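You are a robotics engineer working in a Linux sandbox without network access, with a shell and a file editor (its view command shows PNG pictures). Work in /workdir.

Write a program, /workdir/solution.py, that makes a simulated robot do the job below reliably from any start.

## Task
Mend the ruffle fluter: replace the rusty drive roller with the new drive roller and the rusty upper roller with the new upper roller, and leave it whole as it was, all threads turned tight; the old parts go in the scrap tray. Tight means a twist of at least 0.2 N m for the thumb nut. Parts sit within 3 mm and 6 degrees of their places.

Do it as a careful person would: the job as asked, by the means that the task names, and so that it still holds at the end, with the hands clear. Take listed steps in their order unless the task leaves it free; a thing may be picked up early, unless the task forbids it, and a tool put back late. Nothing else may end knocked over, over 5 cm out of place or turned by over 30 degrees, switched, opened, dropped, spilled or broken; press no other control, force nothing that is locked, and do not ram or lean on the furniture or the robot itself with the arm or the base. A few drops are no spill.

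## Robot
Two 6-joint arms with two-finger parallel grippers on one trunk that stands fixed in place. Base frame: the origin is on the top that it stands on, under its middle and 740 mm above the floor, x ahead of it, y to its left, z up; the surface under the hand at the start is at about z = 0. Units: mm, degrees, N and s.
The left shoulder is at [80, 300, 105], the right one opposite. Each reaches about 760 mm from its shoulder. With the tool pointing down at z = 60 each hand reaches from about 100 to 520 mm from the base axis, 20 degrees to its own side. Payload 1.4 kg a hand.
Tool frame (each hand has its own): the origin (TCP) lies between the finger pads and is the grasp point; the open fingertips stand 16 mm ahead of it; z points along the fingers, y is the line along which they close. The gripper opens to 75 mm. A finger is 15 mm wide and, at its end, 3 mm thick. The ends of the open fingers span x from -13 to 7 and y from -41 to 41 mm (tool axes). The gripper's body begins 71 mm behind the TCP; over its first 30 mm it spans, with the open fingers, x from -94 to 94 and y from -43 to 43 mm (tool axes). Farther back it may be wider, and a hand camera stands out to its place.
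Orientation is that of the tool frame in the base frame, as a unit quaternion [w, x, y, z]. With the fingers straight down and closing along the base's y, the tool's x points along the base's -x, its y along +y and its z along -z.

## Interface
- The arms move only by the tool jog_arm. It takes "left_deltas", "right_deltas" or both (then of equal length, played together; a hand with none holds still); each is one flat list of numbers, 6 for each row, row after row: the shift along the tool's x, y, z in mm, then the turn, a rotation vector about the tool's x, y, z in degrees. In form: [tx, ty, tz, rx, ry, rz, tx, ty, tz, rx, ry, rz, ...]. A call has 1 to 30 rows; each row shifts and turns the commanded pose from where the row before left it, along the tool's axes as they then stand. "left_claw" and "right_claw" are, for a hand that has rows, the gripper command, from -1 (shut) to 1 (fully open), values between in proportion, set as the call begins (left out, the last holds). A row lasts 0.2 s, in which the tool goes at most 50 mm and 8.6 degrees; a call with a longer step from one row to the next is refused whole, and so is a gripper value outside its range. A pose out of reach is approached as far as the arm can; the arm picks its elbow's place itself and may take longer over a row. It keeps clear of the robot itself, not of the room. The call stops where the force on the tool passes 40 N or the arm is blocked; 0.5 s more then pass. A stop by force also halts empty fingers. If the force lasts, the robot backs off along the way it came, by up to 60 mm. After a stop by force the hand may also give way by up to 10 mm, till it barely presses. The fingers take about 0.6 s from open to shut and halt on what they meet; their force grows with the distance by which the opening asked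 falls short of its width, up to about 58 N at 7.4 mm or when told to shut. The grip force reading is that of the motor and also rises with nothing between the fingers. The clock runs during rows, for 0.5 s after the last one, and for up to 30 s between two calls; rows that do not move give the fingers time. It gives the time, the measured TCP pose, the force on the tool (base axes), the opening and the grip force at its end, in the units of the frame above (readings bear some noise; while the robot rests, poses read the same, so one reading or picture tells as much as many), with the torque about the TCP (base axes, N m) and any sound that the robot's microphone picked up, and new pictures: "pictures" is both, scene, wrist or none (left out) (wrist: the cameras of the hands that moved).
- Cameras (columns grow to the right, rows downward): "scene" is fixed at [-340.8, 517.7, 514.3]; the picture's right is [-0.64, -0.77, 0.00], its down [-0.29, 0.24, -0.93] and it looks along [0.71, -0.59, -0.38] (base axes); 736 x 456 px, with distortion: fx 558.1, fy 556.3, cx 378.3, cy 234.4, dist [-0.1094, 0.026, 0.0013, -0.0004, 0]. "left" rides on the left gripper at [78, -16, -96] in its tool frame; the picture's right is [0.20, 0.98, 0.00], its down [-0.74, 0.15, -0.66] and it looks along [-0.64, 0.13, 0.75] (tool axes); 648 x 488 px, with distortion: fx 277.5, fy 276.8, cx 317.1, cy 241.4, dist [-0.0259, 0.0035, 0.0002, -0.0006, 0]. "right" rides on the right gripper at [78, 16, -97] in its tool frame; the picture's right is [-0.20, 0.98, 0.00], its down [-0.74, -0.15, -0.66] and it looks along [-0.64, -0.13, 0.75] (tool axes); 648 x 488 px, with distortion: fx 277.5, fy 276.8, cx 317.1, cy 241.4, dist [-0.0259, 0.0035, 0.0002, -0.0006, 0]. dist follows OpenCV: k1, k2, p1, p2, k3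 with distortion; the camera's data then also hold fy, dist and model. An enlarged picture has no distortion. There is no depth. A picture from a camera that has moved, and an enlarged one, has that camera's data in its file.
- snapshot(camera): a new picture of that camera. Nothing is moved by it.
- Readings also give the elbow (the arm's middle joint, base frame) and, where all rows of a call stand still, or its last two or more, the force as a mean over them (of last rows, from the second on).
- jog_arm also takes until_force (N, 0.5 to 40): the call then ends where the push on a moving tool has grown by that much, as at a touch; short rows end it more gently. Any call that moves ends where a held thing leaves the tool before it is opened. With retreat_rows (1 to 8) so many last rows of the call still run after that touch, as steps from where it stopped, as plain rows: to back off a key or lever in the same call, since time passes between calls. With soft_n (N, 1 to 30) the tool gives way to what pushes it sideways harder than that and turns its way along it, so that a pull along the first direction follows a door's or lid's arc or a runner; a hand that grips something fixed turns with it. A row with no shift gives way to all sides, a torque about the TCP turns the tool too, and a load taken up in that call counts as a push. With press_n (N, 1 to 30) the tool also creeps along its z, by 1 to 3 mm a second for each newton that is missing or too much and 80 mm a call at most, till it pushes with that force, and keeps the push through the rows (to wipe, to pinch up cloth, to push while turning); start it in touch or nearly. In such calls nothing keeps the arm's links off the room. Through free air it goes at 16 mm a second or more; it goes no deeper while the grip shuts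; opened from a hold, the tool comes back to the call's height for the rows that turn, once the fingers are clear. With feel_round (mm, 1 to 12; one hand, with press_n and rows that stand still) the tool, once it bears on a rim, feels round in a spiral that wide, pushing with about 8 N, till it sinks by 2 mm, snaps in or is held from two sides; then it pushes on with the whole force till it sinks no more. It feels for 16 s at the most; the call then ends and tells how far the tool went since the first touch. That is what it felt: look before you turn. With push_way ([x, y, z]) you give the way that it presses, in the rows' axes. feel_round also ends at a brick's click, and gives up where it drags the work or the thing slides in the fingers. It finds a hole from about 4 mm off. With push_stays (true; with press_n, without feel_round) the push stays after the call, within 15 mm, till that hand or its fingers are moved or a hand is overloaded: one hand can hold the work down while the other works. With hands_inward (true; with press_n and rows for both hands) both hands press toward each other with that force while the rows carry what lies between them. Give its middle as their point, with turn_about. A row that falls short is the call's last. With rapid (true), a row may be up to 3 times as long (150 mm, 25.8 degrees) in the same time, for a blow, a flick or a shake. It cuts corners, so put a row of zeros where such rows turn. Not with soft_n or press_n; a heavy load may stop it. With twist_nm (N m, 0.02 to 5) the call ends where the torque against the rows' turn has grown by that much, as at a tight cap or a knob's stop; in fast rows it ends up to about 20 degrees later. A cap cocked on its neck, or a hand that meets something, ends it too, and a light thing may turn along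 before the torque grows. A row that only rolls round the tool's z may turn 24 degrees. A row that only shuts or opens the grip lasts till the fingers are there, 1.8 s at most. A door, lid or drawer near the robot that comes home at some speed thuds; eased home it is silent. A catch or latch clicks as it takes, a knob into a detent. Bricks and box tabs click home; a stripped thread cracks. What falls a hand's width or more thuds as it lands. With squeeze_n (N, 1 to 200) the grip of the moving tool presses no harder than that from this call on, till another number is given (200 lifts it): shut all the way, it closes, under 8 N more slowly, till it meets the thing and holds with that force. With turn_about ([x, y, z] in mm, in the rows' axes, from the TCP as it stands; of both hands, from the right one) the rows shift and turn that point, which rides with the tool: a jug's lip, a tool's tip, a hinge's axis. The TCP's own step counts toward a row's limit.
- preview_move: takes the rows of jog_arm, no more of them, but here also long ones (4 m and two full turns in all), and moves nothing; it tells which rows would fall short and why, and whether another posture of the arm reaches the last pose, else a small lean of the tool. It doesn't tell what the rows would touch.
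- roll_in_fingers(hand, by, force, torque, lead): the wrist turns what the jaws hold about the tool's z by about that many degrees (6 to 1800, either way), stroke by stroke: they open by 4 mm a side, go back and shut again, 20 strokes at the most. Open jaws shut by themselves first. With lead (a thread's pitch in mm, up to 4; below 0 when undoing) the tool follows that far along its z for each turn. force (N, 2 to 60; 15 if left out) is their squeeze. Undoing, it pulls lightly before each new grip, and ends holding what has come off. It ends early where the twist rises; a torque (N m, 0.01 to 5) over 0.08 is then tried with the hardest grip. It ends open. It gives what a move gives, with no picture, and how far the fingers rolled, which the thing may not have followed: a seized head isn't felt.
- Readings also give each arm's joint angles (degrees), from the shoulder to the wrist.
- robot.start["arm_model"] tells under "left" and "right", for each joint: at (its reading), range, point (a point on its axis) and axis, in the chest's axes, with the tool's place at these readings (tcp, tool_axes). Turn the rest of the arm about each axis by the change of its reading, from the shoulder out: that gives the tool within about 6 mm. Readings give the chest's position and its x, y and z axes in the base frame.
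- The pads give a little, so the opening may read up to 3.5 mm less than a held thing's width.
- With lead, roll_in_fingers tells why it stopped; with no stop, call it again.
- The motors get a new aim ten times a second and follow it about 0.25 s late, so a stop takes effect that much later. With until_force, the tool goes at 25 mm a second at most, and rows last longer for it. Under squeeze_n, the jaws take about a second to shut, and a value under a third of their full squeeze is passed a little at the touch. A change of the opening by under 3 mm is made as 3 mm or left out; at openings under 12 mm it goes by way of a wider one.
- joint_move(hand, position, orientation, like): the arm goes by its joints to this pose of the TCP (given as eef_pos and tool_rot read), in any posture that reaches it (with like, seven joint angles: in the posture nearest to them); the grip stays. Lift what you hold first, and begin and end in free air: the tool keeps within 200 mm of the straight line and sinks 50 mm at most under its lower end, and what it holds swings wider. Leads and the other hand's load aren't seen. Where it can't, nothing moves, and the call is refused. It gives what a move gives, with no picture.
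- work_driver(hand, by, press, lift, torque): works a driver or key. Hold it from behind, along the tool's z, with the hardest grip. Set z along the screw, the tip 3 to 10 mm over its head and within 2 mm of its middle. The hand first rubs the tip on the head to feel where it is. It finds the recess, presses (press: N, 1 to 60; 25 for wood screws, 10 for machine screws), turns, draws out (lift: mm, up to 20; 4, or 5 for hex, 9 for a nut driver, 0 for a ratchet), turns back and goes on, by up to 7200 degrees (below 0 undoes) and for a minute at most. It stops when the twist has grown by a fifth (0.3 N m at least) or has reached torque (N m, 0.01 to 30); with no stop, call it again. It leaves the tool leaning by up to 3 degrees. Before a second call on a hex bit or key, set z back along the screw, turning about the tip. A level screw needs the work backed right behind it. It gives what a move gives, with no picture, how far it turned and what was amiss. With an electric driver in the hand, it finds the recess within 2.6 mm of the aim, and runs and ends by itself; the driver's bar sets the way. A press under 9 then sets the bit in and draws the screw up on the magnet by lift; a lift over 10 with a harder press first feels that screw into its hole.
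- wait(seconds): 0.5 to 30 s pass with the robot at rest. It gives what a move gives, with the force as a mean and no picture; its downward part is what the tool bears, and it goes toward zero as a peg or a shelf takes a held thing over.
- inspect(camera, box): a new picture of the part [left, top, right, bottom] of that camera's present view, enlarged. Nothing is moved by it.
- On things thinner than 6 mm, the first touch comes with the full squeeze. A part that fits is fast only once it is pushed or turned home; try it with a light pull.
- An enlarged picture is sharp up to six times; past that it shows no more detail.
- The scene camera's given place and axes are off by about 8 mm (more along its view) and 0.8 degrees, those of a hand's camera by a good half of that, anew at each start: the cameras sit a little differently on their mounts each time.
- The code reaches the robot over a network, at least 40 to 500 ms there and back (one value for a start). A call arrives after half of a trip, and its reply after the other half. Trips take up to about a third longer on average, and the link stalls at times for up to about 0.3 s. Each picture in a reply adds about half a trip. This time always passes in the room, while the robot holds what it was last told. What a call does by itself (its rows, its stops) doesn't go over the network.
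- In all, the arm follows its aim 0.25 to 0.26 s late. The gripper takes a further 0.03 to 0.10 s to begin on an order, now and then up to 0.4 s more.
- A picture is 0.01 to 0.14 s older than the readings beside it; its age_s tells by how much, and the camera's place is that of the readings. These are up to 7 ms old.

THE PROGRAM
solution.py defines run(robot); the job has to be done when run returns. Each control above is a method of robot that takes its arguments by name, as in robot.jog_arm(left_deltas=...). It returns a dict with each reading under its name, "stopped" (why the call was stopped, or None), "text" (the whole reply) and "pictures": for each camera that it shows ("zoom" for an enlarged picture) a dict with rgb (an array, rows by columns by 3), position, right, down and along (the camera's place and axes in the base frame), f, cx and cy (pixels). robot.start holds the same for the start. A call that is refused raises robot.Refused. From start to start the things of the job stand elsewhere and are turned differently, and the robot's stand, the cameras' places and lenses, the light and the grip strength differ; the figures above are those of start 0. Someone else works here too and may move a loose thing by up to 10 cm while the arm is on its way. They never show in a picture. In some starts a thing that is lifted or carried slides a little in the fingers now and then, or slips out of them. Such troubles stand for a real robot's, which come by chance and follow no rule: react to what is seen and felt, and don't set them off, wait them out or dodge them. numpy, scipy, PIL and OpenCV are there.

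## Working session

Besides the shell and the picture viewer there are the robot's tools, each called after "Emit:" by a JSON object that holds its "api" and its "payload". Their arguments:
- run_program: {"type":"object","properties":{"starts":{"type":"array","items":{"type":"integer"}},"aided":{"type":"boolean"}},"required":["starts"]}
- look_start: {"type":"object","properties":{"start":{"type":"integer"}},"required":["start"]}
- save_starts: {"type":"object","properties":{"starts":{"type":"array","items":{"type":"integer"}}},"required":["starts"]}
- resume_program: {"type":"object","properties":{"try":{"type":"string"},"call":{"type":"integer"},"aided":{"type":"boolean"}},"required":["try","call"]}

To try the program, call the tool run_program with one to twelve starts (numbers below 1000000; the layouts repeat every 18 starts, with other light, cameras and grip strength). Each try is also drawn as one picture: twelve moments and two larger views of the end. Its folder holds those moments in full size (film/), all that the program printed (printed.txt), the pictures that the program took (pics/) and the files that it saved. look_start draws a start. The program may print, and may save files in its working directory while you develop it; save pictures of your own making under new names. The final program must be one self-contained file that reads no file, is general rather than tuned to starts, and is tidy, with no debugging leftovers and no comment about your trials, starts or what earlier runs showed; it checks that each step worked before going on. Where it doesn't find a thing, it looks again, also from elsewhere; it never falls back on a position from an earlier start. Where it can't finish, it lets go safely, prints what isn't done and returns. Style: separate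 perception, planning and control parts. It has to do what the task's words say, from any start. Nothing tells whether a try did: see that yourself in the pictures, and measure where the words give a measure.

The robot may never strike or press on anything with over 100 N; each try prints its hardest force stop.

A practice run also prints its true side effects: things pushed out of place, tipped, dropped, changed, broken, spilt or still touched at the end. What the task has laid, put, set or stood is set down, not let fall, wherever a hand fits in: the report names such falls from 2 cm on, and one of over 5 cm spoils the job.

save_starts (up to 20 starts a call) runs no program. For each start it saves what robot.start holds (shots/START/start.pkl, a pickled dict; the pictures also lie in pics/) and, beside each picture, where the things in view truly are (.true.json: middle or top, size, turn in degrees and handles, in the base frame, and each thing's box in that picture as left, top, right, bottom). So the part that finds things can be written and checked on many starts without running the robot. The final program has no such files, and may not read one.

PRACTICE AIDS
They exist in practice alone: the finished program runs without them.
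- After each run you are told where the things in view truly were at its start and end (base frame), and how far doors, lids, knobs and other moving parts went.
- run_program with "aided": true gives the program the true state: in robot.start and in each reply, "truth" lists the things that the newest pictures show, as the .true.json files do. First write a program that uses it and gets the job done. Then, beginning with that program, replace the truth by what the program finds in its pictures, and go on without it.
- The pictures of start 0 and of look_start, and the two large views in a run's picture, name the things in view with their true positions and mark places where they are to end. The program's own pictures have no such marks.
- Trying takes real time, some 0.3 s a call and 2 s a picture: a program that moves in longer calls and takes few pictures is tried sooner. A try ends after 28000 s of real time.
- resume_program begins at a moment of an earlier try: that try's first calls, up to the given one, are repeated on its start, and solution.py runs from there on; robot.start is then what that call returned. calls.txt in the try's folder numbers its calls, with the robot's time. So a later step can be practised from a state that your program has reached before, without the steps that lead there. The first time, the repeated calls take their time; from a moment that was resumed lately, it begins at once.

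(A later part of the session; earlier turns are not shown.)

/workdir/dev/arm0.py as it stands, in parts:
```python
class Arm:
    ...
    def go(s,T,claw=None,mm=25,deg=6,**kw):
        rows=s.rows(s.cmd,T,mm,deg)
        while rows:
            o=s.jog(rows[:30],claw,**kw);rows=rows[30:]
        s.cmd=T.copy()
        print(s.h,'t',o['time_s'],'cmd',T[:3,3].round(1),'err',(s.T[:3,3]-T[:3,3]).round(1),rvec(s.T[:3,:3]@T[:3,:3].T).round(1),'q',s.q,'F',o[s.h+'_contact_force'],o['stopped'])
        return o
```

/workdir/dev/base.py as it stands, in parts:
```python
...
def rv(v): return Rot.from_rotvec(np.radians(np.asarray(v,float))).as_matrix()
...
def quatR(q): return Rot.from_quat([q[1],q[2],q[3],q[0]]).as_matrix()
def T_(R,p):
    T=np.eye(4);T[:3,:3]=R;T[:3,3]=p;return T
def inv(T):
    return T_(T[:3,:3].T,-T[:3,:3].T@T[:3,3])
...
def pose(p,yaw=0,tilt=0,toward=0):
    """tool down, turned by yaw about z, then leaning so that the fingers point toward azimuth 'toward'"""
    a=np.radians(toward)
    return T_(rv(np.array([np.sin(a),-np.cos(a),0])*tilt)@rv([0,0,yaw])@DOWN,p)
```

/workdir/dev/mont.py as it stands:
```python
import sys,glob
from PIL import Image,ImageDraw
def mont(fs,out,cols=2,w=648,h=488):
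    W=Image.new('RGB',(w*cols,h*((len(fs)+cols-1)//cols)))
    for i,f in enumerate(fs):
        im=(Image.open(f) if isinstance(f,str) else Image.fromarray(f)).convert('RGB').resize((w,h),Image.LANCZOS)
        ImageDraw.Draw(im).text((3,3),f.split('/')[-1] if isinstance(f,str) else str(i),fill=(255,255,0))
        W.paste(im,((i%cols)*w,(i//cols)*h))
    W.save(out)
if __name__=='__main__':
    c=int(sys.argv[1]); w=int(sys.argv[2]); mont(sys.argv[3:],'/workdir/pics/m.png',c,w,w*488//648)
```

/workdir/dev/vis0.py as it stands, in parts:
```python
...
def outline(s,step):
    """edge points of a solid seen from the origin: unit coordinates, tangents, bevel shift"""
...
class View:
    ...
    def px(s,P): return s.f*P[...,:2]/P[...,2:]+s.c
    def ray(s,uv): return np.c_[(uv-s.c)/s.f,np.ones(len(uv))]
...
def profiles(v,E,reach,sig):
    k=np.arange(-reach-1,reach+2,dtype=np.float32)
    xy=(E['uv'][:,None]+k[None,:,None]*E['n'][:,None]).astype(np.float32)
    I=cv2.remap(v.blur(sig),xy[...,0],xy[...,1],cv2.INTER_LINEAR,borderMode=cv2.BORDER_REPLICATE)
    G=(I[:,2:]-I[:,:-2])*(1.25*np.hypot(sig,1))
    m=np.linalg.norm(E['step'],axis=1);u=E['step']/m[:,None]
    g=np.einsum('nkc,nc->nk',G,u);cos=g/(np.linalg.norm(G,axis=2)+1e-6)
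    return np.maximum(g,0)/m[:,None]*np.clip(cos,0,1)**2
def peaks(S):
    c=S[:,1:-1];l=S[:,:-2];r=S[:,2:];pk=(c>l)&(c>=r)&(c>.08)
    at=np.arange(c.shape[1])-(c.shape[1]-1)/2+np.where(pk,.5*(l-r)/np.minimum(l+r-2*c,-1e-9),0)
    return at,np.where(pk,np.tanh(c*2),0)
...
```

View /workdir/pics/m.png

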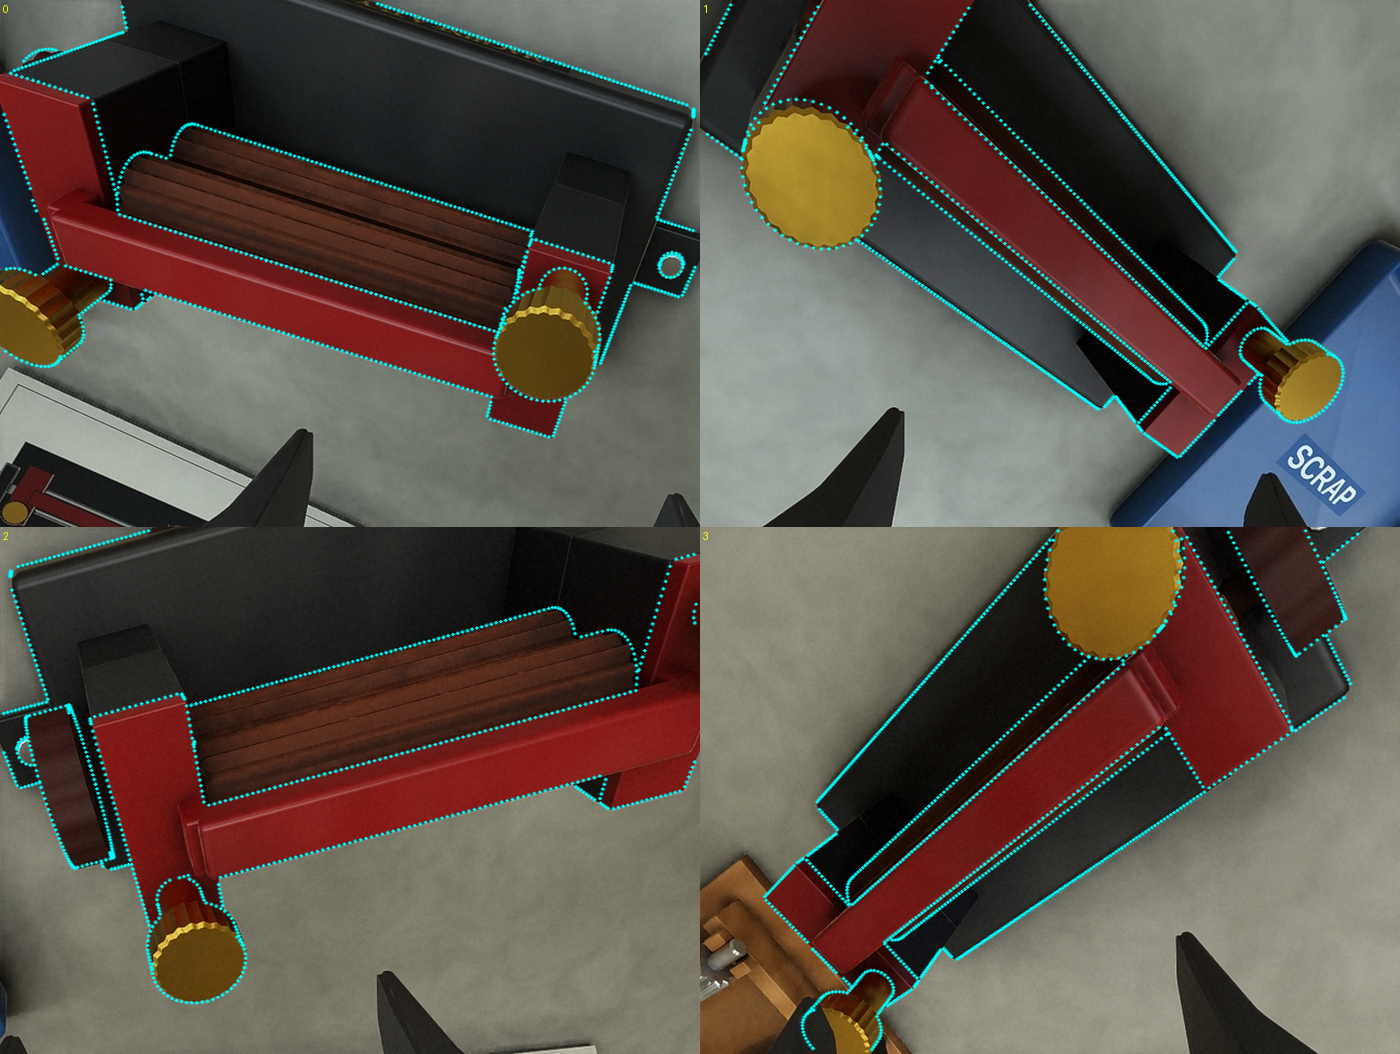

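```bash
cd /workdir/dev; cat > e5.py <<'E'
def run(robot):
    L=Arm(robot,'left');R=Arm(robot,'right')
    log=[]
    def snap(A,boxes=()):
        o=robot.snapshot(camera=A.h);zs=[robot.inspect(camera=A.h,box=b)['pictures']['zoom'] for b in boxes]
        log.append(dict(hand=A.h,read={k:v for k,v in A.o.items() if k not in('pictures','truth')},pic=o['pictures'][A.h],zooms=zs))
    L.go(pose([280,260,170],0,5,0));L.go(pose([200,60,170],-90,0,0))
    R.go(pose([280,-260,170],0,5,0));R.go(pose([190,-100,110],90,0,0))
    snap(L,[[160,150,480,391]]);snap(R,[[160,150,480,391]])
    R.go(pose([190,-150,110],0,0,0));snap(L,[[160,250,480,488]])
    R.go(pose([190,-150,110],-60,0,0));snap(L,[[160,250,480,488]])
    R.go(pose([280,-260,170],0,5,0))
    L.go(pose([150,100,150],-90,-15,-90))
    for c in(1,.3,-.4,-1):
        L.go(L.cmd,c);L.go(L.cmd,c);print(L.o['left_opening']);snap(L,[[200,160,440,341]])
    pickle.dump(log,open('log.pkl','wb'))
E
cat base.py arm0.py e5.py > ../solution.py
```

```text
(no output)
```

Emit:
{"api": "run_program", "payload": {"starts": [11]}}

```text
start 11: the program ran to its end; ended at 43 s after 32 calls; force stops 0; side effects: none; picture: runs/007_start11/film.png
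truly, at the start (base frame, mm): new drive roller middle [268.0, 269.0, 35.0], turned 173.0 degrees; new upper roller middle [349.0, 269.0, 35.0], turned 173.0 degrees; fluter yoke middle [310.0, 0.0, 101.0], turned -90.0 degrees; thumb nut middle [289.0, 74.0, 112.0], turned -90.0 degrees; thumb nut middle [331.0, -74.0, 112.0], turned -90.0 degrees; rusty drive roller middle [310.0, -10.0, 52.0], turned 179.0 degrees; rusty upper roller middle [310.0, 0.0, 80.0], turned -177.0 degrees; scrap tray top [310.0, -290.0, 4.0], turned -90.0 degrees; roller cradle middle [308.0, 274.0, 19.0], turned -97.0 degrees; scrap tray middle [310.0, -290.0, 15.0], turned -90.0 degrees; leaflet middle [623.0, -44.0, 133.0], turned -103.0 degrees; fabric remnant middle [345.0, 610.0, 15.0], turned -88.0 degrees; fabric remnant middle [345.0, -610.0, 15.0], turned -93.0 degrees; fabric remnant middle [625.0, -610.0, 15.0], turned -87.0 degrees; fabric remnant middle [625.0, 610.0, 15.0], turned -91.0 degrees
truly, at the end (base frame, mm): new drive roller middle [268.0, 269.0, 35.0], turned 173.0 degrees; new upper roller middle [349.0, 269.0, 35.0], turned 173.0 degrees; fluter yoke middle [310.0, 0.0, 101.0], turned -90.0 degrees; thumb nut middle [289.0, 74.0, 112.0], turned -90.0 degrees; thumb nut middle [331.0, -74.0, 112.0], turned -90.0 degrees; rusty drive roller middle [310.0, -10.0, 52.0], turned 179.0 degrees; rusty upper roller middle [310.0, 0.0, 80.0], turned -177.0 degrees; scrap tray top [310.0, -290.0, 4.0], turned -90.0 degrees; scrap tray middle [310.0, -290.0, 15.0], turned -90.0 degrees; roller cradle middle [308.0, 274.0, 19.0], turned -97.0 degrees; fabric remnant middle [345.0, -610.0, 15.0], turned -93.0 degrees; notions box middle [80.0, -672.0, 60.0],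 turned -180.0 degrees
left t 2.0 cmd [280. 260. 170.] err [ 3.7 -1.  -0.2] [-0.7 -0.8 -0. ] q [ 8.8 -4.8 98.2 80.7 90.2  8.8] F [3.8, 0.9, 3.2] None
left t 6.1 cmd [200.  60. 170.] err [ 1.6  1.  -0.3] [-0.4 -0.4  0.8] q [ 63.4  10.1  83.3  86.   90.2 -25.8] F [-0.6, 2.9, -1.5] None
right t 8.3 cmd [ 280. -260.  170.] err [6.8 1.5 0.9] [ 0.9 -0.4 -0.1] q [ 8.7 -3.7 97.1 81.2 90.   8.7] F [4.7, -0.1, 3.0] None
right t 11.4 cmd [ 190. -100.  110.] err [ 30.4 -57.2  25.1] [  2.1  -1.  -32.8] q [ 44.2  -5.3 107.   76.   89.9 -13. ] F [1.6, 0.8, 3.0] None
right t 17.9 cmd [ 190. -150.  110.] err [  9.3 -47.2  21.6] [  1.5  -2.1 -31.3] q [ 24.4 -19.4 118.9  78.   90.1  55.7] F [3.0, 1.0, 2.3] None
right t 22.3 cmd [ 190. -150.  110.] err [ 10.7 -48.5  22. ] [  1.7  -2.3 -31.9] q [ 22.6 -29.7 125.1  81.8  90.1 114.5] F [2.7, -1.1, 1.2] None
right t 26.7 cmd [ 280. -260.  170.] err [-69.1 -81.7  15. ] [  0.8  -1.6 -32.5] q [-18.9 -19.7 106.1  87.2  90.3  13.7] F [-1.7, 1.9, -3.5] None
left t 28.2 cmd [150. 100. 150.] err [ 34.8 -29.3  10.3] [-11.1   0.   -0.1] q [ 66.4   9.9  86.7  87.1  91.6 -23.7] F [0.0, 2.5, -0.8] None
left t 29.3 cmd [150. 100. 150.] err [ 34.7 -29.   10.4] [-10.9   0.   -0.1] q [ 66.4   9.8  86.7  87.2  91.6 -23.7] F [0.5, -0.2, -0.6] None
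left t 30.5 cmd [150. 100. 150.] err [ 34.7 -29.   10.4] [-10.9   0.   -0.1] q [ 66.4   9.8  86.7  87.2  91.6 -23.7] F [1.2, -0.6, 0.2] None
75.0
left t 33.1 cmd [150. 100. 150.] err [ 34.8 -29.1  10.3] [-10.9   0.   -0.1] q [ 66.3   9.9  86.7  87.1  91.6 -23.7] F [1.6, -1.5, 1.6] None
left t 34.2 cmd [150. 100. 150.] err [ 34.7 -29.1  10.3] [-10.9   0.   -0.1] q [ 66.3   9.8  86.7  87.1  91.6 -23.7] F [0.9, -2.3, 1.1] None
48.9
left t 36.8 cmd [150. 100. 150.] err [ 34.  -27.8  10.4] [-10.5   0.1  -0.1] q [ 66.4   9.9  86.7  87.5  91.6 -23.7] F [-0.6, 1.8, -1.6] None
left t 37.9 cmd [150. 100. 150.] err [ 34.  -27.8  10.4] [-10.5   0.1  -0.1] q [ 66.4   9.9  86.7  87.5  91.6 -23.7] F [-0.1, 0.7, -1.4] None
23.1
left t 40.5 cmd [150. 100. 150.] err [ 34.  -27.9  10.3] [-10.7   0.1  -0.1] q [ 66.4   9.9  86.7  87.5  91.6 -23.7] F [0.4, -1.3, 0.3] None
left t 41.7 cmd [150. 100. 150.] err [ 34.  -27.9  10.3] [-10.7   0.1  -0.1] q [ 66.4   9.9  86.7  87.5  91.6 -23.7] F [1.3, -0.7, -0.7] None
0.0
```

```bash
cd /workdir; python3 -c "
import sys;sys.path.insert(0,'dev')
from mont import *
import numpy as np
fs=sorted(glob.glob('runs/007_start11/pics/*zoom.png'))
g=lambda f:((np.array(Image.open(f).convert('RGB'))/255.)**.55*255).astype('uint8')
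mont([g(fs[i]) for i in (0,2,3,4,6,7)],'pics/m.png',3,600,452)
"
```

```text
(no output)
```

View /workdir/pics/m.png

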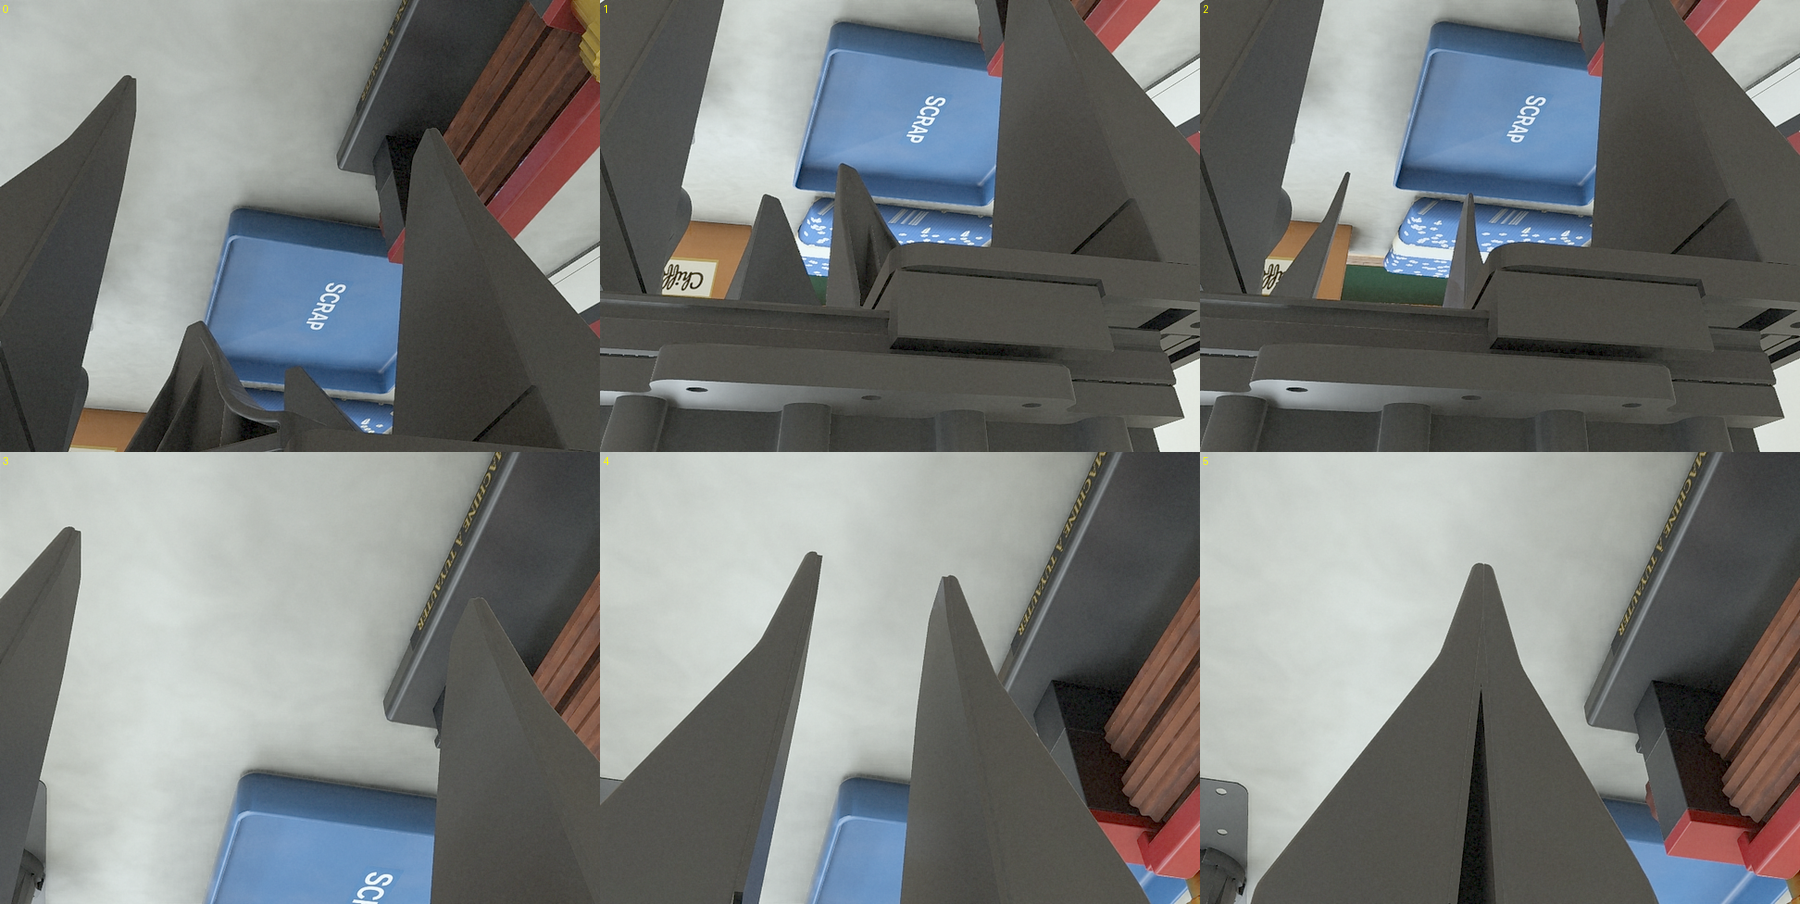

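```bash
cd /workdir/dev; cat > fing0.py <<'E'
from vis0 import *
log=pickle.load(open('../runs/007_start11/log.pkl','rb'))[-4:]
def TT(l):
    r=l['read'];h=l['hand'];return T_(quatR(r[h+'_tool_rot']),r[h+'_eef_pos'])
V=[View(l['zooms'][0]) for l in log];op=[l['read']['left_opening'] for l in log];print(op)
C=[inv(TT(l))@v.T for l,v in zip(log,V)];print(C[0].round(3))
def tri(obs):
    A=[];b=[]
    for i,sg,u,w in obs:
        d=C[i][:3,:3]@V[i].ray(np.array([[u*1.08,w*1.08]]))[0];d/=np.linalg.norm(d);o=C[i][:3,3]-[0,sg*op[i]/2,0]
        M=np.eye(3)-np.outer(d,d);A.append(M);b.append(M@o)
    return np.linalg.lstsq(np.vstack(A),np.concatenate(b),rcond=None)[0].round(1)
print('apex',tri([(0,-1,70,75),(2,-1,213,99),(3,-1,278,111)]),tri([(0,1,476,145),(2,1,348,123),(3,1,286,112)]))
print('knee',tri([(2,-1,161,190),(3,-1,237,208)]),tri([(0,1,533,237),(2,1,402,232),(3,1,321,212)]))
def onplane(i,sg,u,w,y0):
    d=C[i][:3,:3]@V[i].ray(np.array([[u*1.08,w*1.08]]))[0];o=C[i][:3,3]-[0,sg*op[i]/2,0];return (o+d*(y0-o[1])/d[1]).round(1)
for y0 in(-3,0,3):print(y0,[onplane(0,1,*p,y0) for p in[(472,146),(455,172),(447,205),(433,450)]],[onplane(0,-1,*p,y0) for p in[(80,79),(80,127),(68,210),(41,330)]])
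E
python3 fing0.py; python3 - <<'E'
import sys,pickle;sys.path.insert(0,'/workdir/dev')
from PIL import Image
import numpy as np
a=Image.open('/workdir/shots/15/pics/000_scene.png').convert('RGB').crop((350,80,650,330)).resize((750,625),Image.BICUBIC)
b=Image.open('/workdir/shots/14/pics/000_scene.png').convert('RGB').crop((40,100,390,380)).resize((780,625),Image.BICUBIC)
W=Image.new('RGB',(1530,625));W.paste(a,(0,0));W.paste(b,(750,0));Image.fromarray(((np.array(W)/255.)**.55*255).astype('uint8')).resize((1224,500)).save('/workdir/pics/m.png')
E
```

```text
[75.0, 48.9, 23.1, 0.0]
[[ 2.0400e-01 -7.3700e-01 -6.4500e-01  7.8145e+01]
 [ 9.7900e-01  1.5200e-01  1.3600e-01 -1.6206e+01]
 [-3.0000e-03 -6.5900e-01  7.5200e-01 -9.5815e+01]
 [ 0.0000e+00  0.0000e+00  0.0000e+00  1.0000e+00]]
apex [ 8.4 -4.3 10.9] [ 8.2 -2.4 11.2]
knee [  9.4 -10.2 -17.9] [  4.8   5.1 -11.3]
-3 [array([ 7.5, -3. , 11.6]), array([-0.8, -3. , 13.6]), array([-7. , -3. , 10.4]), array([-34.2,  -3. , -29.4])] [array([ 6.4, -3. , 13. ]), array([-4.6, -3. , 13.2]), array([-17.5,  -3. ,   3.3]), array([-28.7,  -3. , -17.2])]
0 [array([ 3.3,  0. , 17.9]), array([-5.4, -0. , 20.1]), array([-12.1,   0. ,  16.6]), array([-40.9,   0. , -25.5])] [array([15.2,  0. , -0.4]), array([ 5.6,  0. , -0.2]), array([-5.7,  0. , -8.9]), array([-15.5,   0. , -26.9])]
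3 [array([-0.9,  3. , 24.3]), array([-10.1,   3. ,  26.5]), array([-17.1,   3. ,  22.9]), array([-47.5,   3. , -21.5])] [array([ 24.1,   3. , -13.8]), array([ 15.9,   3. , -13.7]), array([  6.1,   3. , -21.1]), array([ -2.3,   3. , -36.6])]
```

View /workdir/pics/m.png

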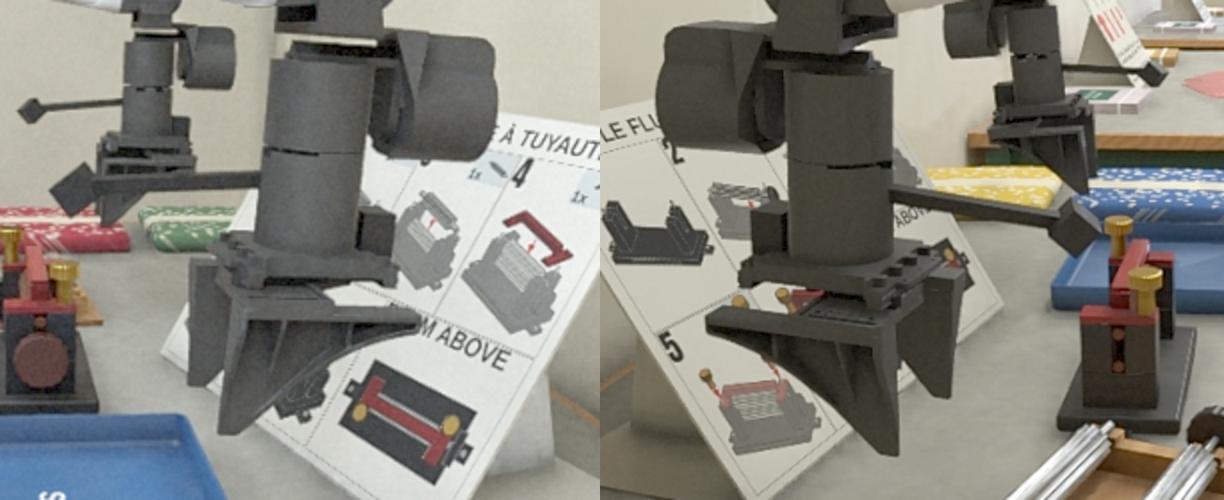

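```bash
cd /workdir/dev; cat > fing1.py <<'E'
from vis0 import *
from scipy.optimize import least_squares
from mont import mont
def TT(r,h): return T_(quatR(r[h+'_tool_rot']),r[h+'_eef_pos'])
log=pickle.load(open('../runs/007_start11/log.pkl','rb'))[-4:]
G=[[(View(p),l['read']['left_opening'],inv(TT(l['read'],'left'))@View(p).T) for l in log for p in(l['zooms'][0],l['pic'])]]
for s in range(18):
    st=pickle.load(open(f'../shots/{s}/start.pkl','rb'))
    for h in('left','right'):
        v=View(st['pictures'][h]);G.append([(v,st[h+'_opening'],inv(TT(st,h))@v.T)])
# outline from the outer base over the tip to the inner far edge
X=np.array([[8,38,-60],[7,7.6,-14.5],[8,2,10],[8,0,11],[-.8,0,13.6],[-7,0,10.4],[-34,0,-29],[-50,0,-45]],float)
segs=[(0,1,14),(1,2,12),(2,3,2),(3,4,4),(4,5,4),(5,6,14)]
ia=np.concatenate([[a]*n for a,b,n in segs]);ib=ia+1;tt=np.concatenate([(np.arange(n)+.5)/n*.9+.05 for a,b,n in segs])[:,None]
def pts(X,op,sg):
    P=X[ia]*(1-tt)+X[ib]*tt;Tn=X[ib]-X[ia]
    return (P+[0,op/2,0])*[1,sg,1],Tn*[1,sg,1]
def cam(C,p): return inv(T_(rv(p[3:])@C[:3,:3],C[:3,3]+p[:3]))
def samples(v,op,C,X,p,reach):
    out=[]
    for sg in(-1,1):
        P,Tn=pts(X,op,sg);T=cam(C,p);Pc=P@T[:3,:3].T+T[:3,3];uv=v.px(Pc);t=v.px(Pc+.001*Tn@T[:3,:3].T)-uv;t/=np.linalg.norm(t,axis=1)[:,None]
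        n=np.c_[-t[:,1],t[:,0]]*sg
        E=dict(uv=uv,n=n,step=np.tile([1.1,0,0],(len(uv),1)))
        r=int(max(3,reach*v.f/130));at,st=peaks(profiles(v,E,r,1.));w=st/(1+(at/r)**2);j=w.argmax(1);i=np.arange(len(j))
        k=(st[i,j]>.4)&(uv>3).all(1)&(uv<v.size-4).all(1)
        if op<45: k&=ia<2
        out.append((sg,k,n,uv+at[i,j][:,None]*n,st[i,j]*k))
    return out
ps=np.zeros((len(G),6));X0=X.copy()
for gi in range(1,len(G)):
    v,op,C=G[gi][0];best=max(((sum(o[4].sum() for o in samples(v,op,C,X,np.r_[a,b,0,0,0,0],1.5)),a,b) for a in range(-12,13,2) for b in range(-10,11,2)));ps[gi,:2]=best[1:]
ps[0,1]=3.3
for it,reach in enumerate((4,3,2,2,1.5,1)):
    obs=[(gi,v,op,C,samples(v,op,C,X,ps[gi],reach)) for gi,g in enumerate(G) for v,op,C in g]
    def res(x):
        XX=x[:X.size].reshape(-1,3);pp=x[X.size:].reshape(-1,6);out=[]
        for gi,v,op,C,ss in obs:
            T=cam(C,pp[gi])
            for sg,k,n,hit,_ in ss:
                P=pts(XX,op,sg)[0][k];out.append(((v.px(P@T[:3,:3].T+T[:3,3])-hit[k])*n[k]).sum(1))
        return np.concatenate(out+[((XX-X0)*.02).ravel(),XX[3:,1]*3,(pp*[.12,.12,.12,1.2,1.2,1.2]).ravel()])
    r=least_squares(res,np.r_[X.ravel(),ps.ravel()],loss='soft_l1',f_scale=.5,max_nfev=8)
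    X=r.x[:X.size].reshape(-1,3);ps=r.x[X.size:].reshape(-1,6)
print(X.round(1),np.median(abs(r.fun)));print('mean',ps.mean(0).round(2),'sd',ps.std(0).round(2));print(ps[[0,23]].round(1));print(ps[1:13].round(1))
ims=[]
for gi,k in((0,0),(0,4),(2,0),(9,0)):
    v,op,C=G[gi][k];im=v.rgb.copy();T=cam(C,ps[gi])
    for sg in(-1,1):
        for p in v.px(pts(X,op,sg)[0]@T[:3,:3].T+T[:3,3]): cv2.circle(im,tuple((p*8).astype(int)),10,(0,255,255),-1,cv2.LINE_AA,3)
    ims.append(im)
mont(ims,'../pics/m.png',2,560,422)
E
time python3 fing1.py
```

```text
[[  1.3  39.9 -57.1]
 [  7.9   8.2 -21.6]
 [  7.1   2.   14. ]
 [  5.9  -0.1  14.3]
 [ -3.7  -0.3  14.1]
 [-14.6  -0.3   2. ]
 [-28.7   0.4 -14.4]
 [-50.    0.  -45. ]] 0.15781514467621338
mean [ 0.25  0.3   0.   -0.09  0.07 -0.06] sd [4.26 4.01 3.31 0.53 0.69 0.43]
[[-0.2  5.2  2.5  0.7 -0.4  0.6]
 [-0.8  3.5  1.9 -0.2  0.1  0.1]]
[[ 7.1  0.3 -0.3  0.1 -1.5 -0.8]
 [ 0.4  2.2  5.7  0.1 -0.1 -0.2]
 [-5.4  3.   2.1 -0.1 -0.   0.2]
 [ 4.6 -1.9 -5.  -0.2 -0.3 -0.2]
 [ 4.2 -0.2 -3.6 -0.  -0.1 -0.3]
 [-0.2 -3.4 -0.5 -0.5  0.4 -0.7]
 [-5.1 -1.8  5.   0.  -0.  -0.1]
 [-0.2  0.8 -0.7 -0.6 -0.3 -0.3]
 [-1.9 -1.8 -2.9 -0.4 -0.3  0.1]
 [ 6.2 -2.2 -4.3 -0.6 -0.  -0.3]
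 [-0.4  2.  -4.  -0.  -0.1 -0.1]
 [ 5.1 -5.3  2.3 -0.5  0.3 -0.3]]
real	0m32.271s
user	0m38.220s
sys	0m0.436s
```

View /workdir/pics/m.png

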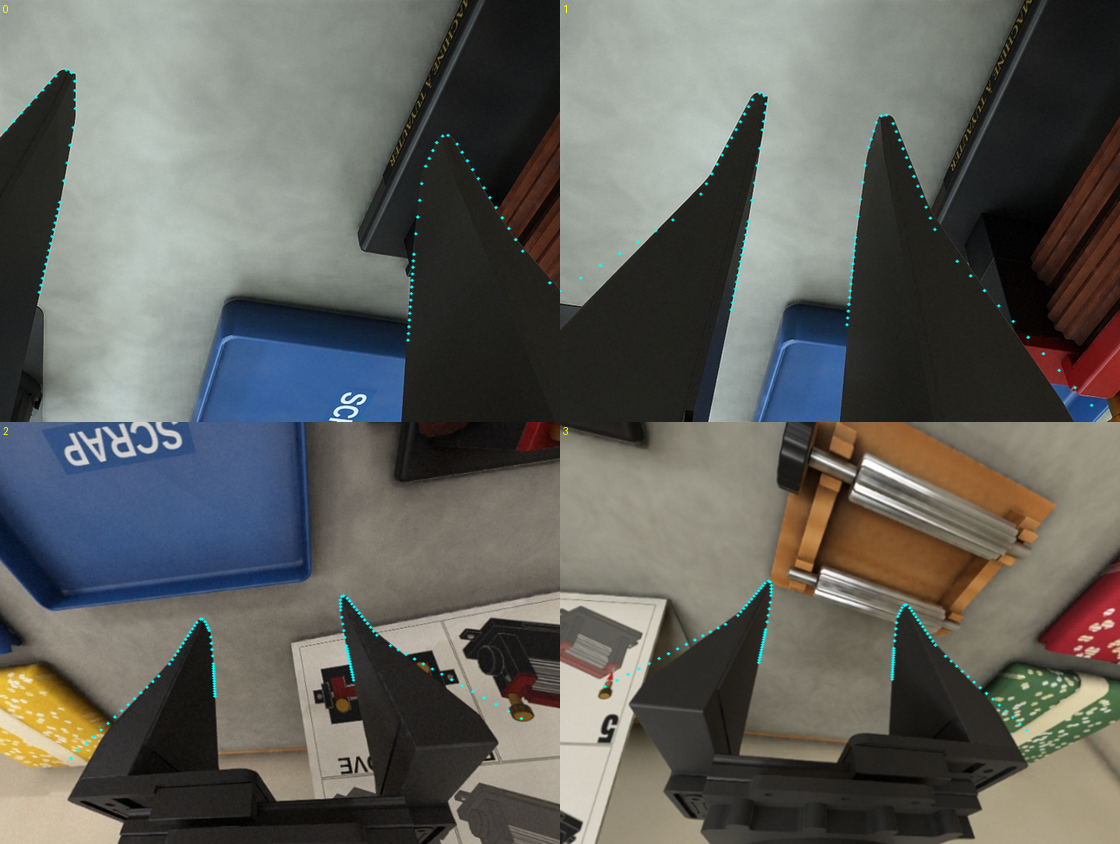

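```bash
cd /workdir/dev; sed -i 's/X=np.array(\[\[8,38,-60\],\[7,7.6,-14.5\]/X=np.array([[7,24,-49],[7,7.6,-15.5]/; s/pp\*\[.12,.12,.12,1.2,1.2,1.2\]/pp*[.15,.15,.15,3,3,3]/' fing1.py; time python3 fing1.py | head -12
```

```text
[[  8.7  19.2 -45.7]
 [  8.1   6.3 -13.6]
 [  7.6   1.8  13.8]
 [  6.6  -0.5  14. ]
 [ -3.   -0.6  13.6]
 [-17.6  -0.6  -2.2]
 [  2.    4.4  57.2]
 [-50.   -0.  -45. ]] 0.08886991260514371
mean [ 0.47  0.19  0.09 -0.05 -0.    0.05] sd [3.96 2.72 3.86 0.27 0.27 0.2 ]
[[-1.5  5.5  3.1  0.6  0.1  0.8]
 [-0.8  3.7  2.7 -0.2  0.1  0.1]]
[[ 3.5  2.3 -4.2  0.3 -0.3 -0.1]
real	0m32.517s
user	0m38.863s
sys	0m0.362s
```

View /workdir/pics/m.png

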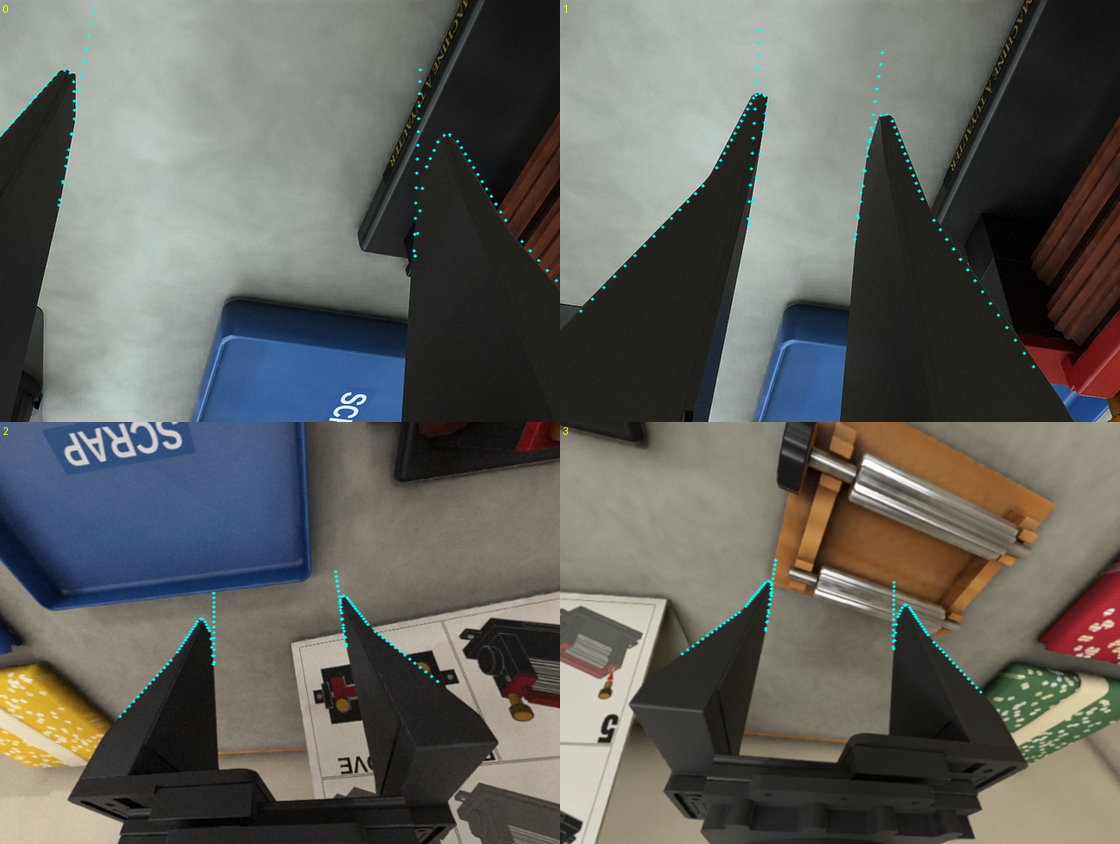

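```bash
cd /workdir/dev; sed -i 's/X=np.array(\[\[7,24,-49\].*/X=np.array([[8,19,-45],[8,6.3,-13.6],[7.5,1.8,14],[6.5,0,14],[-3,0,14],[-15,0,1],[-33,0,-24],[-50,0,-45]],float)/; s/XX\[3:,1\]\*3,/XX[3:,1]*3,(XX-X0)[[0,5,6],2]*20,/; s/ps\[0,1\]=3.3/ps[0,:3]=[-.8,3.7,2.7]/; s/(4,3,2,2,1.5,1)/(3,2,2,1.5,1.5,1,1)/' fing1.py; time python3 fing1.py | head -12
```

```text
[[  7.9  19.2 -45. ]
 [  7.3   6.5 -12.9]
 [  6.7   2.   14.8]
 [  5.4  -0.2  15.2]
 [ -4.2  -0.4  14.8]
 [-16.5  -0.4   1. ]
 [-38.5   1.  -24. ]
 [-50.   -0.  -45. ]] 0.09558949843938902
mean [ 0.09  0.02  0.13 -0.08  0.01 -0.05] sd [3.87 2.67 3.35 0.3  0.29 0.25]
[[-1.7  5.1  3.2  0.7  0.   0.5]
 [-1.4  3.7  3.  -0.1  0.1  0.2]]
[[ 2.9  2.3 -3.9  0.4 -0.3 -0.1]
real	0m36.605s
user	0m44.504s
sys	0m0.284s
```

View /workdir/pics/m.png

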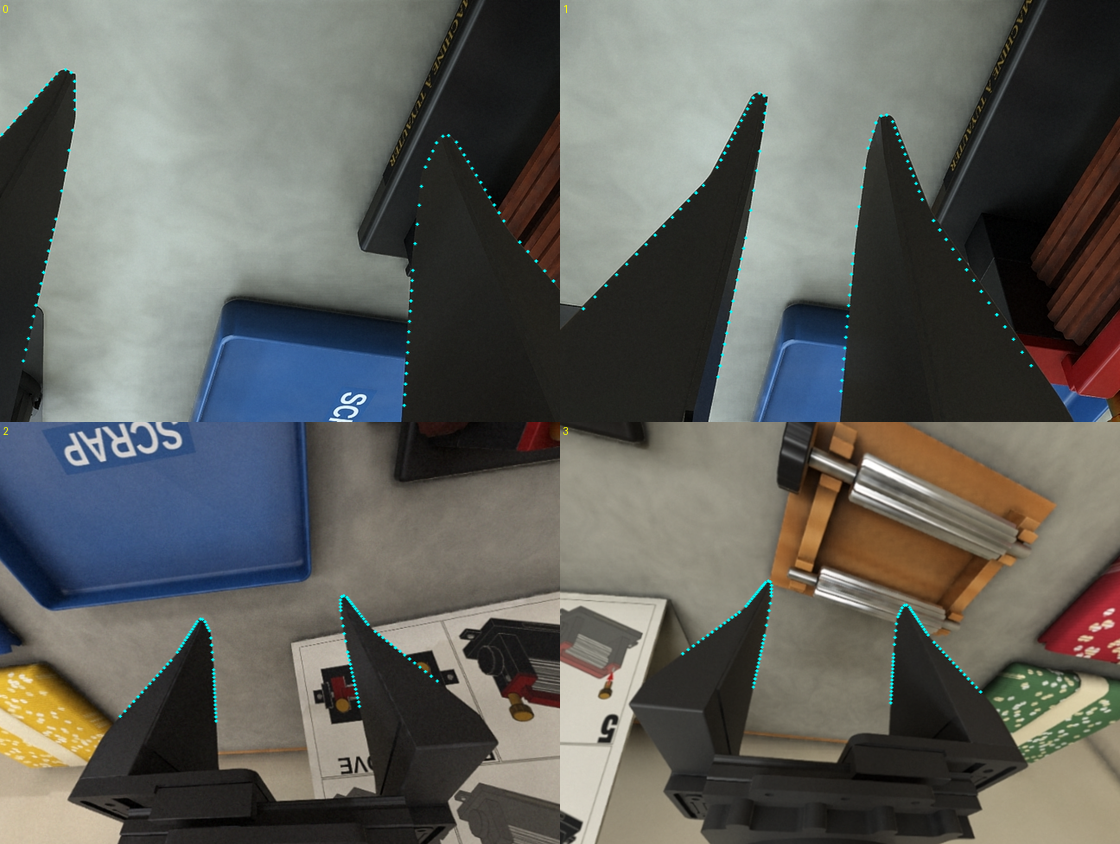

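```bash
cd /workdir/dev; cat > chk.py <<'E'
from vis0 import *
for f in('005_start11','007_start11'):
  for l in pickle.load(open(f'../runs/{f}/log.pkl','rb'))[::3]:
    a=View(l['pic']);z=View(l['zooms'][0]);k=a.f/z.f
    M=np.array([[k,0,a.c[0]-k*z.c[0]],[0,k,a.c[1]-k*z.c[1]]],np.float32)
    g=lambda v,s:cv2.GaussianBlur(cv2.cvtColor(v.rgb,cv2.COLOR_RGB2GRAY).astype(np.float32),(0,0),s)
    w=cv2.warpAffine(g(a,1),M,(648,488),flags=cv2.INTER_LINEAR|cv2.WARP_INVERSE_MAP)
    cc,A=cv2.findTransformECC(g(z,1/k),w,np.eye(2,3,dtype=np.float32),cv2.MOTION_AFFINE,(3,60,1e-6),None,1)
    print(round(1/k,2),round(cc,4),(A[:,:2]-np.eye(2)).ravel().round(4),'centre shift in wide px',((A@[324,244,1]-[324,244])*k).round(2),z.c,np.abs(a.T-z.T).max())
E
python3 chk.py
```

```text
2.1 0.9838 [-0.0004  0.0005  0.0001  0.0002] centre shift in wide px [-0.26 -0.38] [408.3 475.6] 0.10000000000002274
2.09 0.9965 [-0.0003 -0.0019  0.0002 -0.0049] centre shift in wide px [-0.09 -0.16] [468.5 505.1] 5.1742134982379895e-05
2.1 0.9658 [-0.0007  0.0049  0.0028  0.001 ] centre shift in wide px [-0.55 -0.57] [369.2 486.2] 7.943383173558693e-05
2.1 0.9876 [-0.0109 -0.0091  0.0014 -0.0385] centre shift in wide px [0.56 2.84] [264.8 522. ] 4.999623445675616e-05
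1.99 0.9987 [ 0.0003 -0.0003 -0.0008 -0.0003] centre shift in wide px [-0.25 -0.22] [317.6 184.4] 8.434312749999728e-05
1.97 0.9807 [ 0.0005  0.0015 -0.0058 -0.0103] centre shift in wide px [-0.33 -0.35] [317.2 -15.3] 0.0999999999999659
2.67 0.9987 [ 0.0002 -0.0006 -0.0002 -0.0007] centre shift in wide px [-0.34 -0.21] [315.7 219.2] 0.0
```

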